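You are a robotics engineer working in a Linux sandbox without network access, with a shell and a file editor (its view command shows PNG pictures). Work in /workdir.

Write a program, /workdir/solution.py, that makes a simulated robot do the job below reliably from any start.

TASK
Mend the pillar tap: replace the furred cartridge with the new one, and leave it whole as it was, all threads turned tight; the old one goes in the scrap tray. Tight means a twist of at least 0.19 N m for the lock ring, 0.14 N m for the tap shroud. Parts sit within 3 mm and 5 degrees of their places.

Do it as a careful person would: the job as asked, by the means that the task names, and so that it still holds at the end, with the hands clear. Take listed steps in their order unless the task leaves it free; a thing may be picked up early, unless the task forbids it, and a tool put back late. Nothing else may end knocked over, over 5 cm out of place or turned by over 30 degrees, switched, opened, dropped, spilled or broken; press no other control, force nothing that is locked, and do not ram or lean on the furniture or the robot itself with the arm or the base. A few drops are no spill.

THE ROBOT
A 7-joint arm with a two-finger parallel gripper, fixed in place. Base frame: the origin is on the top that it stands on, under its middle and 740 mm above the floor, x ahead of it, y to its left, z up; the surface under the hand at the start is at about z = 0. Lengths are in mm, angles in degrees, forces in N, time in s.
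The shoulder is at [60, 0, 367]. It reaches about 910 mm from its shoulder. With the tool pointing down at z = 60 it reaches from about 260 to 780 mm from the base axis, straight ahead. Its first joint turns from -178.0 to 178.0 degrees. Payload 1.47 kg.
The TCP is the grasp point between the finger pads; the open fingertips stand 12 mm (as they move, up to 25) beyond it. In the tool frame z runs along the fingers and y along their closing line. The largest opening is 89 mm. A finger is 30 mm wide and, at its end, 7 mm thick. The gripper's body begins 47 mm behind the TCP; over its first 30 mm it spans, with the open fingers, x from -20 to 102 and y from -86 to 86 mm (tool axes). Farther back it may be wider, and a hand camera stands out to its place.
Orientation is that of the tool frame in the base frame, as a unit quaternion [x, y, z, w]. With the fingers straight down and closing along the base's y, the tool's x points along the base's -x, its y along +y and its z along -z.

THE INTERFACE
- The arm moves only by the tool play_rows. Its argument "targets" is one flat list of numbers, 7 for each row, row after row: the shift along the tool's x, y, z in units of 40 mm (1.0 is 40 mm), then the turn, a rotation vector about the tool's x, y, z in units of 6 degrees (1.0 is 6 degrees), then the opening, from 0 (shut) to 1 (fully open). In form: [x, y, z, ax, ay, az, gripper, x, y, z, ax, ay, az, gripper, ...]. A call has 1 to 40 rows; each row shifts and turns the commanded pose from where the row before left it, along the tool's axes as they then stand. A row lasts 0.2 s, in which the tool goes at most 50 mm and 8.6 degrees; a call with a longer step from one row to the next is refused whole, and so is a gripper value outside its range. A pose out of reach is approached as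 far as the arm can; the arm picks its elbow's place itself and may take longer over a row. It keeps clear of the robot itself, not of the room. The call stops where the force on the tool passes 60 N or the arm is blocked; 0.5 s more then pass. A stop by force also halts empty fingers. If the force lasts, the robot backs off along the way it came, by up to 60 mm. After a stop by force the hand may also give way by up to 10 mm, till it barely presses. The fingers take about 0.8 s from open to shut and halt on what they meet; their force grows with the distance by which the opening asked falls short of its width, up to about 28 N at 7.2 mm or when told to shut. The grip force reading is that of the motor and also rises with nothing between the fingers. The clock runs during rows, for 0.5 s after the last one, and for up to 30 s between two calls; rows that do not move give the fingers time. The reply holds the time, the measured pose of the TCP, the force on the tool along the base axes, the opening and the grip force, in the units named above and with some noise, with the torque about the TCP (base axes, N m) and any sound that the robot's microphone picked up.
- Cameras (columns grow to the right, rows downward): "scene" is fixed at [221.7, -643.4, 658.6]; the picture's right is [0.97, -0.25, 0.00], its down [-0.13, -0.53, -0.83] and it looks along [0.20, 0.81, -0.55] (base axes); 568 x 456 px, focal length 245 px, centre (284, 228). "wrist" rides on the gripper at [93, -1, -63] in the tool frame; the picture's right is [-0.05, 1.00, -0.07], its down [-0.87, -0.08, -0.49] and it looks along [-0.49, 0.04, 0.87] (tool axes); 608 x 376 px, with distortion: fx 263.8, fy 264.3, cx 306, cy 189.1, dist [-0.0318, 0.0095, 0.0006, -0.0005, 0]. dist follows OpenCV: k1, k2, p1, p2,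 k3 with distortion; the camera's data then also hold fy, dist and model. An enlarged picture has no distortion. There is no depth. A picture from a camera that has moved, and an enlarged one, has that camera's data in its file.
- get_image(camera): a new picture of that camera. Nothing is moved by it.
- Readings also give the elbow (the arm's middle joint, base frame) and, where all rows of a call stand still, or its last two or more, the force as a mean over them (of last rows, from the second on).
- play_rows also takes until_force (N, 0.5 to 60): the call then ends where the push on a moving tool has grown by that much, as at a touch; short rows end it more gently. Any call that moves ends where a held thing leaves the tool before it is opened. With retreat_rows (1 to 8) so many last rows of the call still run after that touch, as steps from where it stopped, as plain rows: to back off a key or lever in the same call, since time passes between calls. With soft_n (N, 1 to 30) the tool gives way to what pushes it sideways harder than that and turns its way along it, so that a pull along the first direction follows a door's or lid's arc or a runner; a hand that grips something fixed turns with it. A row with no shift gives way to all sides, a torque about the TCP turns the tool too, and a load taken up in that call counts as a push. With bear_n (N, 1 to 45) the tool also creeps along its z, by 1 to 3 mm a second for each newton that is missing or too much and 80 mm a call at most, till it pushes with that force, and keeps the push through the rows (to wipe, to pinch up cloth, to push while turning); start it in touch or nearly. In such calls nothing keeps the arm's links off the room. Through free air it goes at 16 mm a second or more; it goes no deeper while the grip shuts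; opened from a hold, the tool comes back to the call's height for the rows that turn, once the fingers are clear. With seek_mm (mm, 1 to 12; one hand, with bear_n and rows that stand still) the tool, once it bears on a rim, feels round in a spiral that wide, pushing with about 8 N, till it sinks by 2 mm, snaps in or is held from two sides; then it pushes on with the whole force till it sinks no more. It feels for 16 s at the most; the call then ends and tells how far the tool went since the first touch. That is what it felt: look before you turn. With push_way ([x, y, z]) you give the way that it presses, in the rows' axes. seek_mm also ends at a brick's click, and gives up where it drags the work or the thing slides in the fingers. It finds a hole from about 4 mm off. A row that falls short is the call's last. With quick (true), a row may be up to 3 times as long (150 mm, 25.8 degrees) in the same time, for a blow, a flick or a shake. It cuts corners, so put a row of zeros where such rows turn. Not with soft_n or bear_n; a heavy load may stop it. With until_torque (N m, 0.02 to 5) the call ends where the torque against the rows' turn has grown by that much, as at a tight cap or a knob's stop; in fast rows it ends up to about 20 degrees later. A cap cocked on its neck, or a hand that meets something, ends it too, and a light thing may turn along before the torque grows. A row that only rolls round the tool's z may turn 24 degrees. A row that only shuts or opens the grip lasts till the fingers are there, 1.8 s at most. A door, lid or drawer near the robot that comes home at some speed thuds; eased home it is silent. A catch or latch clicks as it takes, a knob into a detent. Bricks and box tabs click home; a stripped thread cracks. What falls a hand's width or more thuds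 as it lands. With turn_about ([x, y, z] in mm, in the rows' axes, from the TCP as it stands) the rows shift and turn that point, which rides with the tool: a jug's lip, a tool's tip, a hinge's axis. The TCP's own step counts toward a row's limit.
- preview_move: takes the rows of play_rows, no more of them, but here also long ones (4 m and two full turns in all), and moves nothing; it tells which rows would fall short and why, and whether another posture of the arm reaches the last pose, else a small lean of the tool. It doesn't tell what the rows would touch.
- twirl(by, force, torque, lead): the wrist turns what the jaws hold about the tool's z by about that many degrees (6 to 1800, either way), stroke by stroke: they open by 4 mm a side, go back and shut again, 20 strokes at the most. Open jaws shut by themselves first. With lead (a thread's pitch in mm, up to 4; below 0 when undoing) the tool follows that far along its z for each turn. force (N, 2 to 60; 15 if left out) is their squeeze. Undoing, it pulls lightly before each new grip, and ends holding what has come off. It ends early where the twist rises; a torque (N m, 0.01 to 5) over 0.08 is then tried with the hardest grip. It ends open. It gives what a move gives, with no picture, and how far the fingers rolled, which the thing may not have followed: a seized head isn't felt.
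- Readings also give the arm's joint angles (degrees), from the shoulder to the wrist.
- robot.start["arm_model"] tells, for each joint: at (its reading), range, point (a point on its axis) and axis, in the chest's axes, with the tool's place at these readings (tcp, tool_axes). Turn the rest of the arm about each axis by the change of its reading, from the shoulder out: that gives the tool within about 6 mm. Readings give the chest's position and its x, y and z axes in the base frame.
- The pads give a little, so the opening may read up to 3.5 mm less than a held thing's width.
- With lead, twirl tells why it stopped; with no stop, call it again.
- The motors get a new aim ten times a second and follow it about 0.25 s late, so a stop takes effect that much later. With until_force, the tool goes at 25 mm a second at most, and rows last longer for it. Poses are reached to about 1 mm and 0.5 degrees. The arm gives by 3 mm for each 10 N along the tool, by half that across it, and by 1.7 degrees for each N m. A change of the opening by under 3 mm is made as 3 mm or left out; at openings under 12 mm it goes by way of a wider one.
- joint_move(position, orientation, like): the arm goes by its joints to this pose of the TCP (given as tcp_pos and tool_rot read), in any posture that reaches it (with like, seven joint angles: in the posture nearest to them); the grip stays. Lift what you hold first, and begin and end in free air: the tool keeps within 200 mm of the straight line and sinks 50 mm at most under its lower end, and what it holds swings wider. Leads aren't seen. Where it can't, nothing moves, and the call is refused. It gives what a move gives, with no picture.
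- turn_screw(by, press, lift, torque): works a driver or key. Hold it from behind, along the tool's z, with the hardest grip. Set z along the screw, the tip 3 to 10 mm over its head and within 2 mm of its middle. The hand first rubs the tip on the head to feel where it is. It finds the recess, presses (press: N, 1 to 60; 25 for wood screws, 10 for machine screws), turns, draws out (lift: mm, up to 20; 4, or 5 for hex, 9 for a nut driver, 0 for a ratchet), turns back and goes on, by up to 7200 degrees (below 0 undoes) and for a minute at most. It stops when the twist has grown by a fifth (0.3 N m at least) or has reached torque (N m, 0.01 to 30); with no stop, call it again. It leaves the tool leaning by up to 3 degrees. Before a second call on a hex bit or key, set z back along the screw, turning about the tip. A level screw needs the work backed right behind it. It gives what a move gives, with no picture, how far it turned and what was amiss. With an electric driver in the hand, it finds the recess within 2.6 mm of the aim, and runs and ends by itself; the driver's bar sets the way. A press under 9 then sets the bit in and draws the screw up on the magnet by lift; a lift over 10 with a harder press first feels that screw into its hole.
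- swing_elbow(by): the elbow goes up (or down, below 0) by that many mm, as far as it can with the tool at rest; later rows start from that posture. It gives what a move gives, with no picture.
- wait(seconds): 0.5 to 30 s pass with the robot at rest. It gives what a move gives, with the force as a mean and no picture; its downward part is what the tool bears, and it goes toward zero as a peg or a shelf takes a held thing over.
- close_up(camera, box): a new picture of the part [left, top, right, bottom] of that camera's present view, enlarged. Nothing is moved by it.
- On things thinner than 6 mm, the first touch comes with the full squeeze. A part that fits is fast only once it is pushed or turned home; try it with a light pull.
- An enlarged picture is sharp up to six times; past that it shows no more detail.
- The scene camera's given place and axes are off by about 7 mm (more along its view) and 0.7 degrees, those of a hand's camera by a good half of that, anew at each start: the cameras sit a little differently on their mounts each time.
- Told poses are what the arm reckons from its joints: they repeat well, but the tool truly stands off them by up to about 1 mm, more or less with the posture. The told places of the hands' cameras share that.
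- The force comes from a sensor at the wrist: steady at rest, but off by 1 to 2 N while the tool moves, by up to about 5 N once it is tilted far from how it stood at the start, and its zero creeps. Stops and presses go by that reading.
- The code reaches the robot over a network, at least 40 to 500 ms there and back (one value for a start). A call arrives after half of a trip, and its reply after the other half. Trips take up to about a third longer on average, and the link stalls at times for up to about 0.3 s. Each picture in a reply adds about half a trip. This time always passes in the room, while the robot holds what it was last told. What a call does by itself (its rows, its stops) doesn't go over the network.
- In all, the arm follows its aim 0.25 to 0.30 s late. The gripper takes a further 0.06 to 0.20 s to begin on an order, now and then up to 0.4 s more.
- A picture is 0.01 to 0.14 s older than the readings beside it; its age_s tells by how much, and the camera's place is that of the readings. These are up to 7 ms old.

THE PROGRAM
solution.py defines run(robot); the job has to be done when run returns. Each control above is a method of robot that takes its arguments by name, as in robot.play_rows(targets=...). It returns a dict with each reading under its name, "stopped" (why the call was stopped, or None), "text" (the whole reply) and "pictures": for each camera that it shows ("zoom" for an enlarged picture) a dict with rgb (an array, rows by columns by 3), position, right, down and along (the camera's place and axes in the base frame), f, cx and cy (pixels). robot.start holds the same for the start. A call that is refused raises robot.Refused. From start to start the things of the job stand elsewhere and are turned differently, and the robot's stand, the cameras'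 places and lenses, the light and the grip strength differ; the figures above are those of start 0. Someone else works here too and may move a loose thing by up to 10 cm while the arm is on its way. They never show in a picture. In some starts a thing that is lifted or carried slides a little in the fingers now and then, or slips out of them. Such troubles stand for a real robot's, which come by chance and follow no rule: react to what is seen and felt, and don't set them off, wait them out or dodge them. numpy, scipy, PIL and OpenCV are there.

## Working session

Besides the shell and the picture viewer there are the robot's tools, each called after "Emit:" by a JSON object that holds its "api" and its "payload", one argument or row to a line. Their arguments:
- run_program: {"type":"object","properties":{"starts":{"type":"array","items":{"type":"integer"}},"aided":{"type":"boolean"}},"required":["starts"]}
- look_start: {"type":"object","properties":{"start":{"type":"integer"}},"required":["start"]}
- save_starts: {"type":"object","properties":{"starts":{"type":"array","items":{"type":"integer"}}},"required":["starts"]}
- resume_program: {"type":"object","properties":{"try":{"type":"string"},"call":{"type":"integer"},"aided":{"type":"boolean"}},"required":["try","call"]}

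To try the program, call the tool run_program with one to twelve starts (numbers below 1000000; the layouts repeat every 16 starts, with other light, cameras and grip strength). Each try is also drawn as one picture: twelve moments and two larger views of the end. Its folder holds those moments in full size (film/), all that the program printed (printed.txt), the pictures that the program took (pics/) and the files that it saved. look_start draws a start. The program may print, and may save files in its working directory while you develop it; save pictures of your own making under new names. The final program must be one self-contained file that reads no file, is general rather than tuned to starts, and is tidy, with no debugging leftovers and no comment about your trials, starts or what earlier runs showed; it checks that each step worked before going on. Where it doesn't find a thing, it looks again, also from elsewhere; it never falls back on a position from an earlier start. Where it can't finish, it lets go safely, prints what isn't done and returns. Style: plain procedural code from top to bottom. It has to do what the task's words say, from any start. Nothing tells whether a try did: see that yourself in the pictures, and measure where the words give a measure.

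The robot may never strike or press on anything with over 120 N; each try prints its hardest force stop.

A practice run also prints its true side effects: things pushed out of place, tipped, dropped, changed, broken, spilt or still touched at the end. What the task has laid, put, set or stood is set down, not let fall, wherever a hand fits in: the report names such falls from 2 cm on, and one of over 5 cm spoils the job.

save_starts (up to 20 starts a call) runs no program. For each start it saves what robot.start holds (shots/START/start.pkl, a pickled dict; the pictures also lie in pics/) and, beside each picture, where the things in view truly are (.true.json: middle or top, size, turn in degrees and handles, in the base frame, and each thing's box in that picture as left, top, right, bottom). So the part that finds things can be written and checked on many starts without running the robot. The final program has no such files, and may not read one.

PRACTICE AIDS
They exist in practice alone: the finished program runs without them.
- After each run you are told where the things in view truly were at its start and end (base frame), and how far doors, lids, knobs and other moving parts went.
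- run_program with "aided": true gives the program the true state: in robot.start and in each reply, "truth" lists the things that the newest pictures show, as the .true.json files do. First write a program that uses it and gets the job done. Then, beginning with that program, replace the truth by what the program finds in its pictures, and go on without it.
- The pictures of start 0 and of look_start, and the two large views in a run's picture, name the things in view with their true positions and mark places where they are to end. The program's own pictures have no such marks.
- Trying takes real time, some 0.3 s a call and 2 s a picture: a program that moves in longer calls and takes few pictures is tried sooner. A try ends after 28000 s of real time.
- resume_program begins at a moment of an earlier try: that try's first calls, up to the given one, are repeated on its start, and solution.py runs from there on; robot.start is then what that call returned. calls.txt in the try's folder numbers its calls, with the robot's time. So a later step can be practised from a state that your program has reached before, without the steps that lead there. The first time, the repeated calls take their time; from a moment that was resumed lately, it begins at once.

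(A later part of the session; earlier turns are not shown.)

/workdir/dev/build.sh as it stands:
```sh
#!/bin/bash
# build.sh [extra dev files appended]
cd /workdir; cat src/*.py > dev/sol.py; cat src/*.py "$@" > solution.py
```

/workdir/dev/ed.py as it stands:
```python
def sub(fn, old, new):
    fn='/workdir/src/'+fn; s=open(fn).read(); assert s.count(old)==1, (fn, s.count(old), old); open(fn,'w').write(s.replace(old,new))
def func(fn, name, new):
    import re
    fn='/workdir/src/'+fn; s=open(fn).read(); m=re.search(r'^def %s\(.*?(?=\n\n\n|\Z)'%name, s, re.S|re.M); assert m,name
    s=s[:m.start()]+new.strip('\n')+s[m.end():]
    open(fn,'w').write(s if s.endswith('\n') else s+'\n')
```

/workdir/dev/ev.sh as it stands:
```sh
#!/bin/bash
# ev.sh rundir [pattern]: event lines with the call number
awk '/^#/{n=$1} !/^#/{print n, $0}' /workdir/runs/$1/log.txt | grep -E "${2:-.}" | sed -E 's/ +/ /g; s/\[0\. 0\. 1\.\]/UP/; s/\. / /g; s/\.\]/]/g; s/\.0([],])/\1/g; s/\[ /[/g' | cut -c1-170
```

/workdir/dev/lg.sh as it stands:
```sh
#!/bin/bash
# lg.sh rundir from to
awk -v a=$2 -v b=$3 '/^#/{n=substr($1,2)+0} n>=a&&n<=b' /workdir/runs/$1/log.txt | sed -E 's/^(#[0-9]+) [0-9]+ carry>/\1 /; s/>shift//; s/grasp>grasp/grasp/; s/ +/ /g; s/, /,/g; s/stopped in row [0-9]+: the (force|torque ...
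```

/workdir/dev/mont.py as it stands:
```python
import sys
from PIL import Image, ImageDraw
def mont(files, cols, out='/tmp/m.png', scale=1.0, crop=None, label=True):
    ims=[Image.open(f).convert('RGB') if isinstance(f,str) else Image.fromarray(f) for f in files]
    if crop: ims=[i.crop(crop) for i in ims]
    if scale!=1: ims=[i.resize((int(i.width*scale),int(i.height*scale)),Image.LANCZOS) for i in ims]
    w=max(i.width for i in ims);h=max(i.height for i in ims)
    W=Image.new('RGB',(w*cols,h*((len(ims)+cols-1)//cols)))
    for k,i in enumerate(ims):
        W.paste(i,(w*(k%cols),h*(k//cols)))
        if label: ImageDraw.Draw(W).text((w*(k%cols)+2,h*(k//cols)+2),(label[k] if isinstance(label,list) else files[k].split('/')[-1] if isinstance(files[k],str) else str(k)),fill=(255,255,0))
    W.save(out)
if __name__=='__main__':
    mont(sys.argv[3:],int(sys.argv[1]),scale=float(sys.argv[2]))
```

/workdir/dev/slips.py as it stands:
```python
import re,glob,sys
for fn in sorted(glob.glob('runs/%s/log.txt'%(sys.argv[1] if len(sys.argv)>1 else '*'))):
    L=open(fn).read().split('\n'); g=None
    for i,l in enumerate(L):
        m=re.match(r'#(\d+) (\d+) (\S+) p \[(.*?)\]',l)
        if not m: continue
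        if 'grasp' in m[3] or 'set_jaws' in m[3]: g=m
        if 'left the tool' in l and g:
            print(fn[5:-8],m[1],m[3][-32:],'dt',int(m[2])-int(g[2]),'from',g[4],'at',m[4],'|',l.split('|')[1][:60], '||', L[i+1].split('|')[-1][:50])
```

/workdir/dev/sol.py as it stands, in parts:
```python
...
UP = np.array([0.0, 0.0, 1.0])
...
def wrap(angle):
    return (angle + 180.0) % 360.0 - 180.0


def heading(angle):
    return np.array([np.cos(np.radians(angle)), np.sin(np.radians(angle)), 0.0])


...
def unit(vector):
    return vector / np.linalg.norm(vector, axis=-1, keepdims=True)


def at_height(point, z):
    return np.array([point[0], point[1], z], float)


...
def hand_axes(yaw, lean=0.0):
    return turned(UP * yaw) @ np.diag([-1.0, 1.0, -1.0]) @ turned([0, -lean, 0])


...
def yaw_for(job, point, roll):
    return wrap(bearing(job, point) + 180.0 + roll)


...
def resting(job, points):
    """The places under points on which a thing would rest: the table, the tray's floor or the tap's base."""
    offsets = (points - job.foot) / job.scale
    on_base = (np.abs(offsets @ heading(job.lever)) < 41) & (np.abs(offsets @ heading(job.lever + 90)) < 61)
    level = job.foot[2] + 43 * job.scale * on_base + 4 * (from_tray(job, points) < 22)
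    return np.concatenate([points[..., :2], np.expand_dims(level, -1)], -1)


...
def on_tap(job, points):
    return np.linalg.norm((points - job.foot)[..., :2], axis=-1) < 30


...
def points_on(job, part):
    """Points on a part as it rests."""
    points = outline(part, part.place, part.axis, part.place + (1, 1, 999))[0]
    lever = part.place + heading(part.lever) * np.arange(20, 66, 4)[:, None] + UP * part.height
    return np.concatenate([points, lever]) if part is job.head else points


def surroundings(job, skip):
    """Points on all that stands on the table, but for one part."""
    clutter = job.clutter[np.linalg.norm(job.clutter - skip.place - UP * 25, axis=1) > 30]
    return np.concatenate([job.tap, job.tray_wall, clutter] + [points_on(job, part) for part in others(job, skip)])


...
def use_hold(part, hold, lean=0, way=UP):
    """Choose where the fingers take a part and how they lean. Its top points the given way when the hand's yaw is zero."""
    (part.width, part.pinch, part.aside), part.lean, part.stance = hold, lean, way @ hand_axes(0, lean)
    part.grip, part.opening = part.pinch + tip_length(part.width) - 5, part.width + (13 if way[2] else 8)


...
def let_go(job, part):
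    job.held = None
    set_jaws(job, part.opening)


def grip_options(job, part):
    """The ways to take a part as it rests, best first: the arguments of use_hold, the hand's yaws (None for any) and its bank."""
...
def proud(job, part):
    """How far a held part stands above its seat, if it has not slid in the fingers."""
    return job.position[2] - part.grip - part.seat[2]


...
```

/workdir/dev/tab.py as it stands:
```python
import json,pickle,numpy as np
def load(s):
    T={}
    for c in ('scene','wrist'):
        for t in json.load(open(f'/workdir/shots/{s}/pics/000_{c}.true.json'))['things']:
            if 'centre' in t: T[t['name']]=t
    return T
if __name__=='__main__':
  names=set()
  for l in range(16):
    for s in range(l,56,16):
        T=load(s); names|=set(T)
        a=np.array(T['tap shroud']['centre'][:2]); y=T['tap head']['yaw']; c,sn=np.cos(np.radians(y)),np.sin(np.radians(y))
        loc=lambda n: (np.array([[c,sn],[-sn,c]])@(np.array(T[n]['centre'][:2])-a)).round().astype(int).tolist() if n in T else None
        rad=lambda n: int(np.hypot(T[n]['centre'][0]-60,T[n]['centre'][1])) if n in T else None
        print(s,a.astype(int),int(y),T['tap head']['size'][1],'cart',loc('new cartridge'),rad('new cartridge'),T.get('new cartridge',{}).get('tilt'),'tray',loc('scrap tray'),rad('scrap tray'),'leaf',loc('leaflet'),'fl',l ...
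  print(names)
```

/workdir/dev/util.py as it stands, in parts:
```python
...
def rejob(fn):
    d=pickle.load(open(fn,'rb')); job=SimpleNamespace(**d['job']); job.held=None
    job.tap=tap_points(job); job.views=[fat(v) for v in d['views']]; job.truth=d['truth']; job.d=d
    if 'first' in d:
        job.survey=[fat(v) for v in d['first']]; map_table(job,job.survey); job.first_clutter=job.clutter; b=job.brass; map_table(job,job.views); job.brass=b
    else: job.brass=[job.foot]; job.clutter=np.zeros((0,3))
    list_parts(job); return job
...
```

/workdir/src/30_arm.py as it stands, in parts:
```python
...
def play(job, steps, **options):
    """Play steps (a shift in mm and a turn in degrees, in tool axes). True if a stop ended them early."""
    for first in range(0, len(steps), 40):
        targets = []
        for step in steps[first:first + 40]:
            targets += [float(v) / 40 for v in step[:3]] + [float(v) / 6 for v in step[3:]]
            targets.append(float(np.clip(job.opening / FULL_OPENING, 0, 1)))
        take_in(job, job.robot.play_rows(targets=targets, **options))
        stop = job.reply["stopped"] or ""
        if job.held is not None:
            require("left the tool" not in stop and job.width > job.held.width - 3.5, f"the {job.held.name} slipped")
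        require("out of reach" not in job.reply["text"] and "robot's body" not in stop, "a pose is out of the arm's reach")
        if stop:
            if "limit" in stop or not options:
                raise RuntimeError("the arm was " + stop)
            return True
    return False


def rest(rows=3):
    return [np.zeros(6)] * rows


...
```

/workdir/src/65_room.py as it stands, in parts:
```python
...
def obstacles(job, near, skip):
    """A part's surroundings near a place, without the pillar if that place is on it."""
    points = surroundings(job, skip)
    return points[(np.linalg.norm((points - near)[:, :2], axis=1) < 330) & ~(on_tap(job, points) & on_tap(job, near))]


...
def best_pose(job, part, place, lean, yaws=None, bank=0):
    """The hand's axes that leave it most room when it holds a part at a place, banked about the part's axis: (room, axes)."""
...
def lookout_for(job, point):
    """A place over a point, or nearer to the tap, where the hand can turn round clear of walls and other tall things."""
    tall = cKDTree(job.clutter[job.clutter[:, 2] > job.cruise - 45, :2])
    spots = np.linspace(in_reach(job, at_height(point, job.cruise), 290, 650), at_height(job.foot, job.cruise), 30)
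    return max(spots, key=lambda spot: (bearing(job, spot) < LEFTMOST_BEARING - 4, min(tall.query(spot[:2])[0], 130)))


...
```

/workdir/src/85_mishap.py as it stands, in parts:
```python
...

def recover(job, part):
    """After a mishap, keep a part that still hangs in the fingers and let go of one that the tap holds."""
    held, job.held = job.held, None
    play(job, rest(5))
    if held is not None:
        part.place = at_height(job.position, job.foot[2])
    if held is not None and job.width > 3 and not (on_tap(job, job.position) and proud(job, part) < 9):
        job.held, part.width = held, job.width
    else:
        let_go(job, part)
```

```bash
cd /workdir && dev/ev.sh 044_start105 | cut -c1-260 | head -50; ls runs/044_start105 | head -30
```

```text
#51 CHOOSE_HOLD head (0, 9, -109)
#79 SIGHT head [525 129 -1] -> 0.07 [504.7 150.3 -0.6] [0.03 -1 0 ] lever -91.2 true [548, 219, 19] -90.0 8
#95 CHANGED_PLACES [[574.1, 225, -0.6], [460.1, 261, 39.7], [496.1, 363, -0.6]]
#105 SIGHT head [574 225 -1] -> 0.34 [564.6 217.3 -0.6] UP lever -101.6 true [548, 219, 19] -90.0 8
#119 SIGHT head [460 261 40] -> 0.26 [486.6 267.3 39.7] [-0.14 -0.99 0 ] lever 150.6 true [548, 219, 19] -90.0 8
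#131 SIGHT head [505 270 -1] -> 0.19 TAP [0.5 1.75 0 ] UP lever 97.4 true [548, 219, 19] -90.0 8
#143 SIGHT head [496 363 -1] -> 0.25 [499.6 347.2 -0.6] [0.05 -1 0 ] lever 177.8 true [548, 219, 19] -90.0 8
#157 SIGHT head [525 129 -1] -> 0.08 [499 149 -0.6] [-0.02 -1 0 ] lever -80.2 true [548, 219, 19] -90.0 8
#173 CHANGED_PLACES [[577.1, 225, -0.6], [460.1, 261, 39.7], [448.1, 306, -0.6]]
#186 SIGHT head [577 225 -1] -> 0.34 [554.6 219.5 -0.6] [0.6 0.8 0 ] lever -87.0 true [548, 219, 19] -90.0 8
#200 SIGHT head [460 261 40] -> 0.25 [481.8 266.3 39.7] [-0.24 -0.97 0 ] lever 143.4 true [548, 219, 19] -90.0 8
#212 SIGHT head [505 270 -1] -> 0.19 TAP [-0.75 0.5 -0.75] UP lever 98.0 true [548, 219, 19] -90.0 8
#229 SIGHT head [448 306 -1] -> 0.26 [461.6 296.3 39.7] [0 0 -1] lever 71.0 true [548, 219, 19] -90.0 8
#245 SIGHT head [525 129 -1] -> 0.08 [502 150.1 -0.6] [0.02 -1 0 ] lever -90.2 true [548, 219, 19] -90.0 8
#261 CHANGED_PLACES [[577.1, 222, -0.6], [79.1, 108, -0.6], [457.1, 258, 39.7], [169.1, 363, -0.6]]
#273 SIGHT head [577 222 -1] -> 0.34 [556.5 219.4 -0.6] [0.62 0.79 0 ] lever -89.4 true [548, 219, 19] -90.0 8
#282 SIGHT head [457 258 40] -> 0.25 [469.4 273.8 39.7] [-0.97 0.24 0 ] lever 89.4 true [548, 219, 19] -90.0 8
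#292 SIGHT head [505 270 -1] -> 0.19 TAP [0 0.75 1.5 ] UP lever 100.4 true [548, 219, 19] -90.0 8
#304 SIGHT head [169 363 -1] -> 0.24 [192.3 389.6 -0.6] [-0.95 -0.31 0 ] lever 97.8 true [548, 219, 19] -90.0 8
#323 SIGHT head [525 129 -1] -> 0.07 [502.4 148.9 -0.6] [0.03 -1 0 ] lever -82.4 true [548, 219, 19] -90.0 8
#339 CHANGED_PLACES [[577.1, 225, -0.6], [460.1, 261, 39.7]]
#350 SIGHT head [577 225 -1] -> 0.34 [564.6 217.5 -0.6] UP lever -101.6 true [548, 219, 19] -90.0 8
#359 SIGHT head [460 261 40] -> 0.25 [461.1 285.8 39.7] [0.36 -0.93 0 ] lever 113.0 true [548, 219, 19] -90.0 8
#368 SIGHT head [505 270 -1] -> 0.19 TAP [0 2.5 0 ] UP lever 97.6 true [548, 219, 19] -90.0 8
#381 SIGHT head [525 129 -1] -> 0.07 [501.6 148.8 -0.6] [0.02 -1 0 ] lever -81.4 true [548, 219, 19] -90.0 8
#397 CHANGED_PLACES [[577.1, 225, -0.6], [460.1, 249, 39.7], [355.1, -147, -0.6]]
#410 SIGHT head [577 225 -1] -> 0.34 [564.6 217.8 -0.6] UP lever -101.0 true [548, 219, 19] -90.0 8
#421 SIGHT head [460 249 40] -> 0.26 [482.8 268.8 39.7] [0.26 0.97 0 ] lever 29.4 true [548, 219, 19] -90.0 8
#433 SIGHT head [505 270 -1] -> 0.19 TAP [-0.5 0.25 0.5 ] UP lever 100.6 true [548, 219, 19] -90.0 8
#444 SIGHT head [355 -147 -1] -> 0.16 [371.7 -138.6 -0.6] [-0.17 0.98 0 ] lever -44.2 true [548, 219, 19] -90.0 8
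#460 SIGHT head [525 129 -1] -> 0.08 [503.8 151.5 -0.6] [0.09 -1 0 ] lever -89.0 true [548, 219, 19] -90.0 8
#476 CHANGED_PLACES [[577.1, 222, -0.6], [457.1, 258, 39.7], [496.1, 375, -0.6]]
#489 SIGHT head [577 222 -1] -> 0.34 [556.5 219.4 -0.6] [0.62 0.79 0 ] lever -84.2 true [548, 219, 19] -90.0 8
#501 SIGHT head [457 258 40] -> 0.25 [481.4 265.6 39.7] [-0.19 -0.98 0 ] lever 144.0 true [548, 219, 19] -90.0 8
#513 SIGHT head [505 270 -1] -> 0.19 TAP [-0.25 2.5 -0.5 ] UP lever 97.0 true [548, 219, 19] -90.0 8
#522 SIGHT head [496 375 -1] -> 0.24 [509.5 349.1 -0.6] [0.19 -0.98 0 ] lever -162.8 true [548, 219, 19] -90.0 8
#535 SIGHT head [525 129 -1] -> 0.07 [500.4 152.2 -0.6] [0.16 -0.99 0 ] lever -87.8 true [548, 219, 19] -90.0 8
#551 CHANGED_PLACES [[577.1, 225, -0.6], [460.1, 261, 39.7]]
#565 SIGHT head [577 225 -1] -> 0.34 [556.4 219 -0.6] [0.63 0.78 0 ] lever -89.2 true [548, 219, 19] -90.0 8
#576 SIGHT head [460 261 40] -> 0.25 [484.5 268.1 39.7] [-0.09 -1 0 ] lever 148.0 true [548, 219, 19] -90.0 8
#586 SIGHT head [505 270 -1] -> 0.19 TAP [1 0.5 -0.75] UP lever 100.2 true [548, 219, 19] -90.0 8
#600 SIGHT head [525 129 -1] -> 0.08 [503.2 149 -0.6] [0.05 -1 0 ] lever -81.4 true [548, 219, 19] -90.0 8
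#616 CHANGED_PLACES [[577.1, 225, -0.6], [457.1, 258, 39.7]]
#628 SIGHT head [577 225 -1] -> 0.34 [564.6 217.8 -0.6] UP lever -100.8 true [548, 219, 19] -90.0 8
#640 SIGHT head [457 258 40] -> 0.25 [481.2 265.8 39.7] [-0.19 -0.98 0 ] lever 144.4 true [548, 219, 19] -90.0 8
#652 SIGHT head [505 270 -1] -> 0.19 TAP [-0.75 0 1.25] UP lever 100.8 true [548, 219, 19] -90.0 8
#668 SIGHT head [525 129 -1] -> 0.07 [502 149 -0.6] [0.02 -1 0 ] lever -82.2 true [548, 219, 19] -90.0 8
#684 CHANGED_PLACES [[577.1, 222, -0.6], [460.1, 255, 39.7], [490.1, 366, -0.6], [454.1, 306, -0.6], [538.1, 324, -0.6]]
#696 SIGHT head [577 222 -1] -> 0.34 [564.3 218.2 -0.6] UP lever -100.6 true [548, 219, 19] -90.0 8
#707 SIGHT head [460 255 40] -> 0.26 [482.3 265.8 39.7] [-0.21 -0.98 0 ] lever 144.6 true [548, 219, 19] -90.0 8
calls.txt
film
film.png
log.txt
pics
printed.txt
sight0080.pkl
sight0106.pkl
sight0120.pkl
sight0132.pkl
sight0144.pkl
sight0158.pkl
sight0187.pkl
sight0201.pkl
sight0213.pkl
sight0230.pkl
sight0246.pkl
sight0274.pkl
sight0283.pkl
sight0293.pkl
sight0305.pkl
sight0324.pkl
sight0351.pkl
sight0360.pkl
sight0369.pkl
sight0382.pkl
sight0411.pkl
sight0422.pkl
sight0434.pkl
sight0445.pkl
```

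```bash
cd /workdir && cat dev/see.py; dev/lg.sh 044_start105 60 72; python3 dev/see.py 044_start105:106 044_start105:187
```

```text
from util import *
ims=[];lab=[]
for a in sys.argv[1:]:
    r,n=a.split(':'); job=rejob('runs/%s/sight%04d.pkl'%(r,int(n)+1)); p=job.parts[job.d['name']]; sc,pl,ax,_=job.d['out']
    for k,v in enumerate(job.views):
        im=v.rgb.copy()
        if k==2: draw(im,v,outline(p,pl,ax,v.position)[0],line=False)
        c=np.clip(project(v,pl+UP*15).astype(int),130,[608-130,378-130]); ims.append(im[c[1]-130:c[1]+130,c[0]-130:c[0]+130]); lab.append('%s %.2f'%(a,sc))
mont(ims,6,label=lab)
#60 pick_up>pull_out>ease p [506.1,270.5,175.2] y101.9 F [1.9,0.8,-0.0] T 0.0 w 44.4 | tap head [509,255,162] y12 t0 in(16,0,13)
#61 pick_up>pull_out>ease p [505.5,270.0,176.7] y101.8 F [2.0,1.6,-0.5] T 0.0 w 44.4 | tap head [509,254,164] y11 t0 in(16,-0,13)
#62 pick_up>pull_out>ease p [505.3,270.0,179.3] y101.8 F [0.2,0.2,-0.3] T 0.0 w 44.4 | tap head [509,254,167] y11 t0 in(16,-0,12)
#63 pick_up>pull_out>ease p [505.6,270.1,181.3] y101.8 F [0.0,0.4,-0.2] T -0.01 w 44.4 | tap head [509,254,168] y11 t0 in(16,-0,13)
#64 pick_up>pull_out>ease p [505.6,270.2,183.9] y101.8 F [0.2,0.1,-0.3] T 0.0 w 44.4 | tap head [509,254,171] y11 t0 in(17,-0,13)
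#65 pick_up>pull_out>ease p [505.6,269.9,186.7] y101.8 F [0.3,0.3,-0.5] T -0.01 w 44.4 | tap head [509,254,174] y11 t0 in(16,-0,13)
#66 park>travel>rise p [505.1,269.7,244.4] y101.8 F [0.5,0.0,-0.2] T 0.0 w 44.4 | tap head [508,254,232] y11 t0 in(16,0,12)
#67 park>travel>move p [525.1,130.2,244.4] y65.8 F [0.2,0.3,-0.1] T 0.0 w 44.4 | tap head [518,115,231] y-25 t0 in(17,0,13)
#68 park>set_down>arrive p [525.4,129.3,162.1] y65.3 F [0.3,0.2,0.8] T 0.0 w 30.8 thud stopped in row 3: the held thing left the tool; the commanded pose is | tap head [547,218,21] y-103 t7
#69 recover p [525.4,129.2,161.7] y65.3 F [0.1,0.1,0.4] T 0.0 w 0.0 | tap head [548,219,19] y-90 t8
#70 recover>let_go>set_jaws p [525.4,129.2,161.6] y65.3 F [0.1,0.2,0.4] T 0.0 w 57.2 | 
#71 locate>sight_part>sight_part>travel>rise p [525.4,129.5,245.6] y65.3 F [0.3,-0.2,-0.1] T 0.0 w 57.2 | 
#72 locate>sight_part>sight_part>travel>move p [519.1,104.6,244.0] y72.8 F [0.2,0.2,0.0] T 0.0 w 57.2 | Traceback (most recent call last):
  File "/workdir/dev/see.py", line 4, in <module>
    r,n=a.split(':'); job=rejob('runs/%s/sight%04d.pkl'%(r,int(n)+1)); p=job.parts[job.d['name']]; sc,pl,ax,_=job.d['out']
                          ~~~~~^^^^^^^^^^^^^^^^^^^^^^^^^^^^^^^^^^^^^^
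  File "/workdir/dev/util.py", line 40, in rejob
    d=pickle.load(open(fn,'rb')); job=SimpleNamespace(**d['job']); job.held=None
                  ~~~~^^^^^^^^^
FileNotFoundError: [Errno 2] No such file or directory: 'runs/044_start105/sight0107.pkl'
```

View /tmp/m.png

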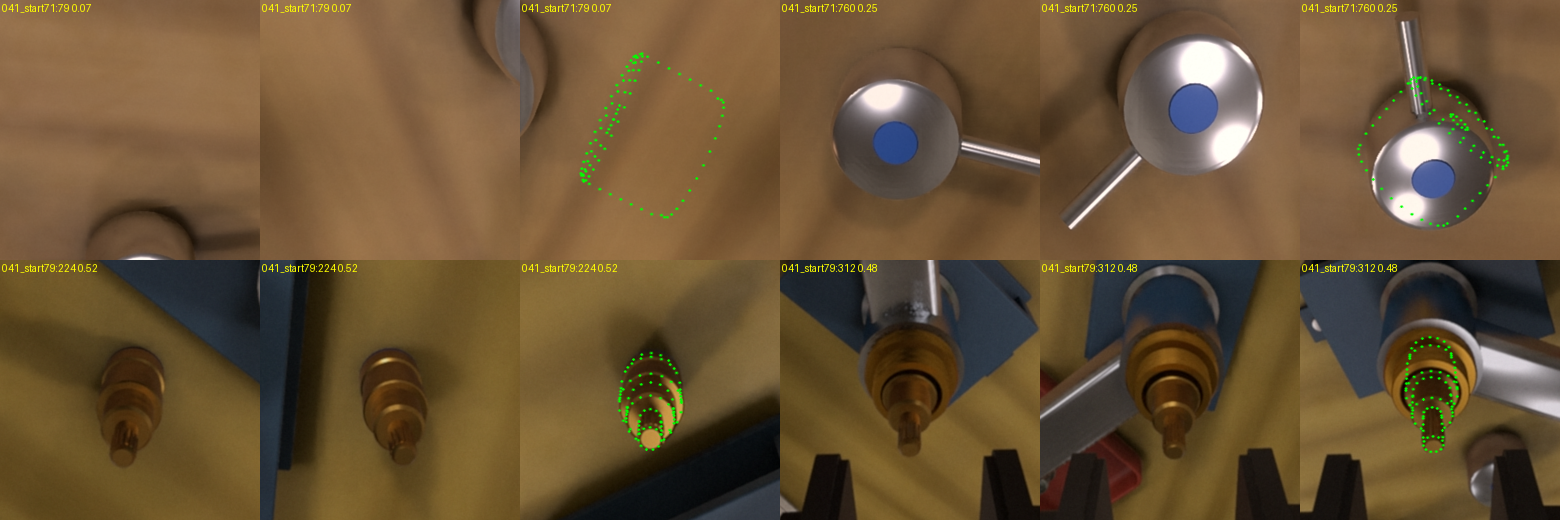

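```bash
cd /workdir && python3 dev/see.py 044_start105:105 044_start105:186 && echo ok
```

```text
ok
```

View /tmp/m.png

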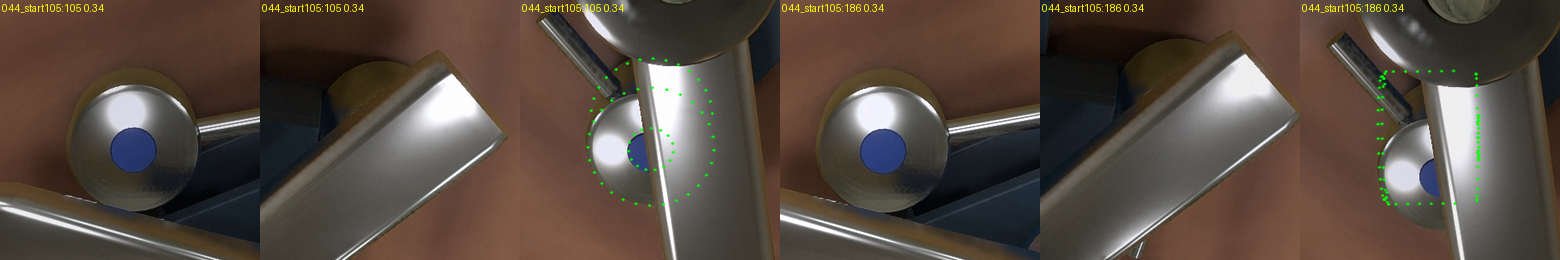

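```bash
cd /workdir; python3 dev/slips.py '04[1-4]*' | cut -c1-200; cat dev/util.py; cat dev/ed.py; cat dev/res.py
```

```text
041_start71 67 carry>park>set_down>arrive dt 20 from 437.1, -16.2, 168.3 at 457.3, -195.6, 140.5 |  tap head [483, -280, 15] y96 t0 ||  
041_start71 330 sh_in>lower_on>travel>rise>shift dt 3 from 357.5, -147.5, 56.9 at 357.2, -148.6, 242.0 |  new cartridge [363, -160, 41] y48 t27 ||  new cartridge [381, -194, 9] y29 t90
041_start71 435 carry>pick_up>rise>shift dt 1 from 446.3, -355.9, 56.9 at 446.1, -355.4, 86.7 |  new cartridge [450, -358, 29] y-145 t0 in(1,5,58) ||  
042_start8 183 carry>carry>park>travel>move dt 23 from 528.3, 82.3, 142.4 at 597.5, -127.6, 236.0 |   ||  
043_start82 71 carry>park>set_down>arrive dt 26 from 296.7, -276.5, 166.8 at 197.4, -436.2, 55.3 |  tap head [78, -380, 8] y46 t179 ||  tap head [77, -379, 8] y41 t180
043_start82 648 carry>park>move dt 3 from 165.6, -524.9, 32.2 at 166.1, -523.2, 76.1 |  tap head [226, -518, 8] y-163 t180 ||  
043_start86 66 carry>park>travel>move dt 17 from 418.6, 77.5, 168.3 at 508.7, -123.1, 238.0 |  tap head [396, -275, 28] y-40 t86 ||  tap head [-435, -232, -727] y175 t0
043_start87 268 ry>pick_up>lift_clear>rise>shift dt 1 from 436.8, -317.0, 57.0 at 437.3, -317.0, 86.4 |  new cartridge [444, -324, 29] y-164 t0 in(-1,9,57) ||  
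043_start87 592 ry>pick_up>lift_clear>rise>shift dt 1 from 456.6, -196.3, 27.2 at 456.6, -196.0, 57.3 |  tap head [471, -189, 15] y116 t0 in(16,-1,42) ||  
043_start89 457 ap_on>lower_on>travel>rise>shift dt 2 from 524.9, 120.1, 28.3 at 523.2, 119.9, 184.1 |  tap head [385, 76, 16] y103 t180 ||  
043_start91 246 sh_in>lower_on>travel>rise>shift dt 3 from 616.0, -55.8, 61.6 at 615.0, -55.7, 244.9 |  new cartridge [683, -52, 19] y101 t76 ||  new cartridge [681, -52, 10] y94 t90
044_start101 115 carry>park>travel>rise>shift dt 17 from 340.0, 270.1, 137.0 at 339.0, 269.3, 237.2 |  tap shroud [340, 269, 126] y23 t0 ||  
044_start101 341 sh_in>lower_on>travel>rise>shift dt 3 from 399.0, -9.1, 52.4 at 398.9, -9.3, 162.8 |  new cartridge [332, -25, 2] y103 t90 ||  
044_start101 451 carry>recover dt 2 from 689.9, 111.3, 53.0 at 689.7, 111.0, 82.8 |   ||  
044_start105 68 carry>park>set_down>arrive dt 20 from 505.2, 269.5, 164.8 at 525.4, 129.3, 162.1 |  tap head [547, 218, 21] y-103 t7 ||  tap head [548, 219, 19] y-90 t8
044_start98 243 ry>pick_up>lift_clear>rise>shift dt 1 from 431.5, -304.9, 51.1 at 431.6, -305.1, 81.1 |  new cartridge [438, -317, 23] y-100 t1 in(2,13,58) ||  new cartridge [438, -317, 23] y-100 t0 i
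import pickle,numpy as np,cv2,sys,glob,json,re
sys.path.insert(0,'/workdir/dev')
from sol import *
from mont import mont
def fat(d):
    rgb=cv2.imdecode(d['rgb'],1)
    v=as_view(dict(rgb=rgb,f=d['f'],cx=d['centre'][0]+.5,cy=d['centre'][1]+.5,position=d['told_position'],right=d['told_axes'][:,0],down=d['told_axes'][:,1],along=d['told_axes'][:,2]),np.zeros(6))
    v.position=d['position'];v.axes=d['axes'];return v
def frompic(fn,err=np.zeros(6)):
    d=json.load(open(fn.replace('.png','.json'))); d['rgb']=cv2.imread(fn)[...,::-1]
    return as_view(d,err)
def draw(im,v,P,col=(0,255,0),k=1,line=True):
    uv=((project(v,P)+.5)*k-.5).reshape(-1,2)
    if line: cv2.polylines(im,[(uv*16).round().astype(np.int32)],False,col,1,cv2.LINE_AA,4)
    else:
        for p in uv: cv2.circle(im,tuple((p*16).round().astype(int).tolist()),12,col,-1,cv2.LINE_AA,4)
def studies():
    out={}
    for fn in sorted(glob.glob('/workdir/runs/02[1-3]_start*/study.pkl')):
        out[int(re.search(r'start(\d+)',fn)[1])]=fn
    return dict(sorted(out.items()))
def study(s):
    d=pickle.load(open(studies()[s],'rb'))
    return d['dot'],[fat(v) for v in d['close']],[fat(v) for v in d['wide']]
from tab import load
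def mkjob(st):
    dot,close,wide=study(st); T=load(st); h=T['tap head']
    s=(h['foot_top_z'][1]-T['new cartridge']['foot_top_z'][0])/179.6
    job=new_job(SimpleNamespace(start=pickle.load(open(f'shots/{st}/start.pkl','rb'))))
    job.top,job.scale,job.foot=dot,s,dot-UP*179.6*s
    job.lever=h['yaw']-90; job.spout=job.lever+50
    job.cruise = job.foot[2] + 235
    job.tap, job.parts, job.head = tap_points(job), [], None
    map_table(job,wide)
    p=new_part(job,'c','cartridge'); p.place=at_height(T['new cartridge']['centre'],job.foot[2])
    return job,p
np.set_printoptions(suppress=True,precision=2,linewidth=170)
NAMES={'head':'tap head','shroud':'tap shroud'}
def rejob(fn):
    d=pickle.load(open(fn,'rb')); job=SimpleNamespace(**d['job']); job.held=None
    job.tap=tap_points(job); job.views=[fat(v) for v in d['views']]; job.truth=d['truth']; job.d=d
    if 'first' in d:
        job.survey=[fat(v) for v in d['first']]; map_table(job,job.survey); job.first_clutter=job.clutter; b=job.brass; map_table(job,job.views); job.brass=b
    else: job.brass=[job.foot]; job.clutter=np.zeros((0,3))
    list_parts(job); return job
def heightmap(job,P,k=1):
    im=np.zeros((960,960,3),np.uint8)
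    for p in P[np.argsort(P[:,2])]:
        c=cv2.applyColorMap(np.uint8([[np.clip(p[2],0,255)]]),cv2.COLORMAP_JET)[0,0][::-1].tolist()
        u=(p-job.foot)[:2]+480; cv2.rectangle(im,(int(u[0])-4,960-int(u[1])-4),(int(u[0])+4,960-int(u[1])+4),c,-1)
    for n,t in job.truth.items():
        u=(np.array(t['centre'])-job.foot)[:2]+480; cv2.circle(im,(int(u[0]),960-int(u[1])),int(min(t['size'][:2])/2),(255,255,255),1); cv2.putText(im,n[-9:],(int(u[0]),960-int(u[1])),0,.5,(255,255,255))
    return im
def sub(fn, old, new):
    fn='/workdir/src/'+fn; s=open(fn).read(); assert s.count(old)==1, (fn, s.count(old), old); open(fn,'w').write(s.replace(old,new))
def func(fn, name, new):
    import re
    fn='/workdir/src/'+fn; s=open(fn).read(); m=re.search(r'^def %s\(.*?(?=\n\n\n|\Z)'%name, s, re.S|re.M); assert m,name
    s=s[:m.start()]+new.strip('\n')+s[m.end():]
    open(fn,'w').write(s if s.endswith('\n') else s+'\n')
# res.py RUN sightcall deliver -> dev/e21.py : resume a job at a sighting
from util import *
d=pickle.load(open('runs/%s/sight%04d.pkl'%(sys.argv[1],int(sys.argv[2])+1),'rb')); j=dict(d['job']); v=d['views'][0]
cam=vars(j.pop('camera')); j.pop('tray')
j['camera_error']=np.r_[v['told_axes'].T@(v['position']-v['told_position']),turn_between(v['told_axes'],v['axes'])]
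lit=lambda D:'dict(%s)'%', '.join('%s=%s'%(k,'np.array(%r)'%x.tolist() if isinstance(x,np.ndarray) else repr(float(x))) for k,x in D.items())
open('dev/e21.py','w').write('''

def _run(robot):
    job = SimpleNamespace(robot=robot, heard="", held=None, opening=60, camera=SimpleNamespace(**%s), **%s)
    take_in(job, robot.wait(seconds=0.5)); job.tap = tap_points(job); job.survey_middle = job.top
    rise(job, job.top[2] + 200); job.survey = list(go_round(job, job.top)); map_table(job, job.survey); list_parts(job)
    part = job.parts[%r]; part.place = np.array(%r)
    locate(job, part); carry(job, part, %s); withdraw(job)
'''%(lit(cam),lit(j),d['name'],np.array(d['near']).tolist(),sys.argv[3]))
```

```bash
cd /workdir && cat > dev/t.py <<'EOF'
from ed import *
sub('30_arm.py', 'if "limit" in stop or not options:', 'if "limit" in stop or not (options or "left the tool" in stop):')
func('85_mishap.py', 'recover', '''
def recover(job, part):
    """After a mishap, keep a part that still hangs in the fingers and let go of one that the tap holds."""
    held, job.held = job.held, None
    empty = play(job, rest(5)) or job.width < 3
    if held is not None:
        part.place = at_height(job.position, job.foot[2])
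    if held is None or empty or on_tap(job, job.position) and proud(job, part) < 9:
        let_go(job, part)
    else:
        job.held, part.width = held, job.width
''')
EOF
python3 dev/t.py && dev/build.sh dev/log.py && ls runs/044_start105/film | head -20; python3 - <<'EOF'
import cv2,glob
fs=sorted(glob.glob('/workdir/runs/044_start105/film/*.png')); print([(f.split('/')[-1],cv2.imread(f).shape) for f in fs][-4:])
EOF
```

```text
00_0s.png
01_34s.png
02_95s.png
03_135s.png
04_192s.png
05_270s.png
06_425s.png
07_586s.png
08_727s.png
09_850s.png
10_1048s.png
11_1177s.png
[('08_727s.png', (400, 640, 3)), ('09_850s.png', (400, 640, 3)), ('10_1048s.png', (400, 640, 3)), ('11_1177s.png', (400, 640, 3))]
```

View /workdir/runs/044_start105/film.png

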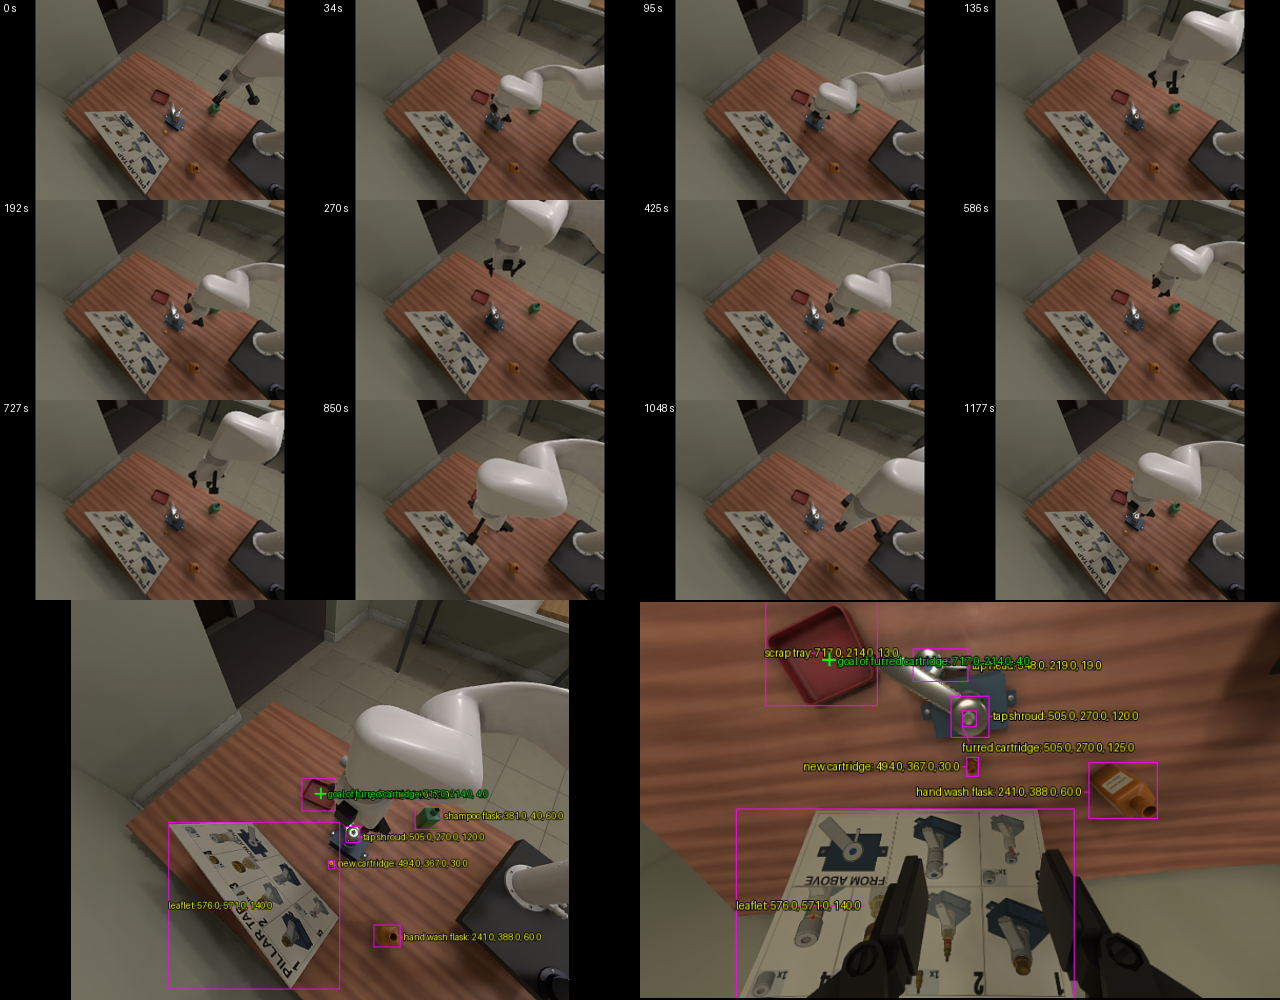

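```bash
cd /workdir && cat > dev/t.py <<'EOF'
from ed import *
func('65_room.py', 'in_sight', '''
def under_spout(job, points):
    offsets = (points - job.foot) / job.scale
    along, across = offsets @ heading(job.spout), offsets @ heading(job.spout + 90)
    return (along > 25) & (along < 132) & (np.abs(across) < 18) & (offsets[:, 2] < 78)


def in_sight(job, part, point, position, axes):
    """Whether the camera of a hand in a pose has a point on a part in its view, with nothing in between."""
    way, points = unit(position + axes @ job.camera.place - point), obstacles(job, point, part)
    offsets = points[~under_spout(job, points)] - point
    blocked = (offsets @ way > 20) & (np.linalg.norm(np.cross(offsets, way), axis=1) < 12)
    return way @ axes @ job.camera.axes[:, 2] < -0.87 and not blocked.any()
''')
EOF
grep -c "def under_spout" src/65_room.py; grep -q "def under_spout" src/65_room.py || python3 dev/t.py; dev/build.sh dev/log.py
cat > dev/t5.py <<'EOF'
from util import *
job=rejob(sorted(glob.glob('runs/044_start105/survey*.pkl'))[0])
job.position=np.array([525,129,245.]); job.axes=hand_axes(65)
p=job.head; near=np.array([574,225,-1.]); middle=resting(job,near)+UP*18
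for roll in range(150,-151,-30):
    spot = lookout_for(job, near) - heading(yaw_for(job, near, roll)) * 25
    print(roll, in_sight(job,p,middle,spot,hand_axes(yaw_for(job,spot,roll))),end='; ')
p.place=np.array([564.6,217.3,-.6]); p.lever=job.lever-101.6
out=[]
for n,(hold,lean,way,yaws,bank) in enumerate(grip_options(job,p)):
    use_hold(p,hold,lean,way); g,a=best_pose(job,p,p.place,lean,yaws,bank); out.append((round(g,1),lean,round(wrap(yaws[0]-p.lever))))
print(sorted(out)[::-1][:6])
EOF
python3 dev/t5.py
```

```text
0
150 False; 120 False; 90 False; 60 False; 30 False; 0 False; -30 False; -60 False; -90 False; -120 False; -150 True; [(np.float64(-11.2), -40, 36), (np.float64(-11.4), -32, 36), (np.float64(-12.3), -40, 144), (np.float64(-15.2), -40, 156), (np.float64(-16.1), 0, 168), (np.float64(-16.1), -24, 36)]
```

```bash
cd /workdir && nproc && cat > dev/t6.py <<'EOF'
from util import *
from multiprocessing import Pool
fs={}
for fn in sorted(glob.glob('runs/0[34]*_start*/survey*.pkl')):
    fs[int(re.search(r'start(\d+)',fn)[1])%16]=fn
def landings(job,rng,n):
    for k in range(n):
        p=job.head if k%2 else job.new
        for q in job.parts.values(): q.place,q.axis,q.attempts=q.seat,UP,[]
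        job.head.place=job.foot+heading(job.lever)*2000
        src=job.foot+heading(job.lever-25)*145 if p is job.head else at_height(job.brass[0],job.foot[2])
        low=surroundings(job,p); low=low[(low[:,2]<job.foot[2]+25)]
        off=(low-job.foot)/job.scale
        low=low[~under_spout(job,low)|((abs(off@heading(job.lever))<48)&(abs(off@heading(job.lever+90))<80))]
        T=cKDTree(low[:,:2]); way=heading(rng.uniform(0,360)); p.lever=rng.uniform(0,360)
        p.axis=(UP if rng.random()<.5 else -UP) if p is job.head else heading(rng.uniform(0,360))
        last=None
        for d in np.arange(0,rng.uniform(60,170) if p is job.head else rng.uniform(30,100),3):
            p.place=src+way*d
            if T.query(points_on(job,p)[:,:2])[0].min()<4:
                if last is not None: last=last-way*rng.uniform(0,15); break
                if d>30: break
            else: last=p.place
        if last is None: continue
        p.place=last
        yield p
def one(a):
    st,fn=a; job=rejob(fn); job.position=at_height(job.foot,245); job.axes=hand_axes(yaw_for(job,job.foot,90)); rng=np.random.default_rng(st); res=[]
    for p in landings(job,rng,16):
        best=-99
        for hold,lean,way,yaws,bank in grip_options(job,p):
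            use_hold(p,hold,lean,way); best=max(best,best_pose(job,p,p.place,lean,yaws,bank)[0])
            if best>2: break
        o=p.place-job.foot; res.append((st,p.name,round(best,1),int(o@heading(job.lever)),int(o@heading(job.lever+90))))
    return res
if __name__=='__main__':
    R=sum(Pool(4).map(one,sorted(fs.items())),[])
    for n in ('head','new cartridge'):
        g=np.array([r[2] for r in R if r[1]==n]); print(n,len(g),(g<0).mean(),(g<-4).mean())
    print([(r[0],r[1][0],float(r[2]))+r[3:] for r in R if r[2]<-2])
EOF
time OMP_NUM_THREADS=1 timeout 550 python3 dev/t6.py
```

```text
2
head 120 0.05 0.03333333333333333
new cartridge 96 0.010416666666666666 0.0
[(2, 'h', -5.0, 81, -20), (6, 'h', -5.9, 112, 81), (7, 'h', -6.7, 73, -26), (13, 'h', -16.8, 205, -198)]
real	0m34.589s
user	1m5.922s
sys	0m0.508s
```

```bash
cd /workdir && dev/build.sh && python3 - <<'EOF'
import ast,builtins,re,symtable
s=open('solution.py').read(); t=ast.parse(s)
names=[n.id for n in ast.walk(t) if isinstance(n,ast.Name) and isinstance(n.ctx,ast.Load)]
top=symtable.symtable(s,'s','exec'); defined={x.get_name() for x in top.get_symbols() if x.is_assigned() or x.is_imported() or x.is_namespace()}
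print('unused',[d for d in defined if d not in names])
def walk(tb):
    for x in tb.get_symbols():
        if x.is_global() and x.get_name() not in defined and not hasattr(builtins,x.get_name()): print('undefined',x.get_name(),tb.get_name())
    for c in tb.get_children(): walk(c)
walk(top)
for f in t.body:
    if isinstance(f,ast.FunctionDef):
        ld={n.id for n in ast.walk(f) if isinstance(n,ast.Name) and isinstance(n.ctx,ast.Load)}
        st={n.id for n in ast.walk(f) if isinstance(n,ast.Name) and isinstance(n.ctx,ast.Store)}|{a.arg for a in f.args.args}
        if st-ld-{'_'}: print(f.name,st-ld-{'_'})
print(len(s.splitlines()),max(map(len,s.splitlines())),re.findall(r'truth|pickle|open\(|sleep',s))
EOF
```

```text
unused ['run']
1380 140 []
```

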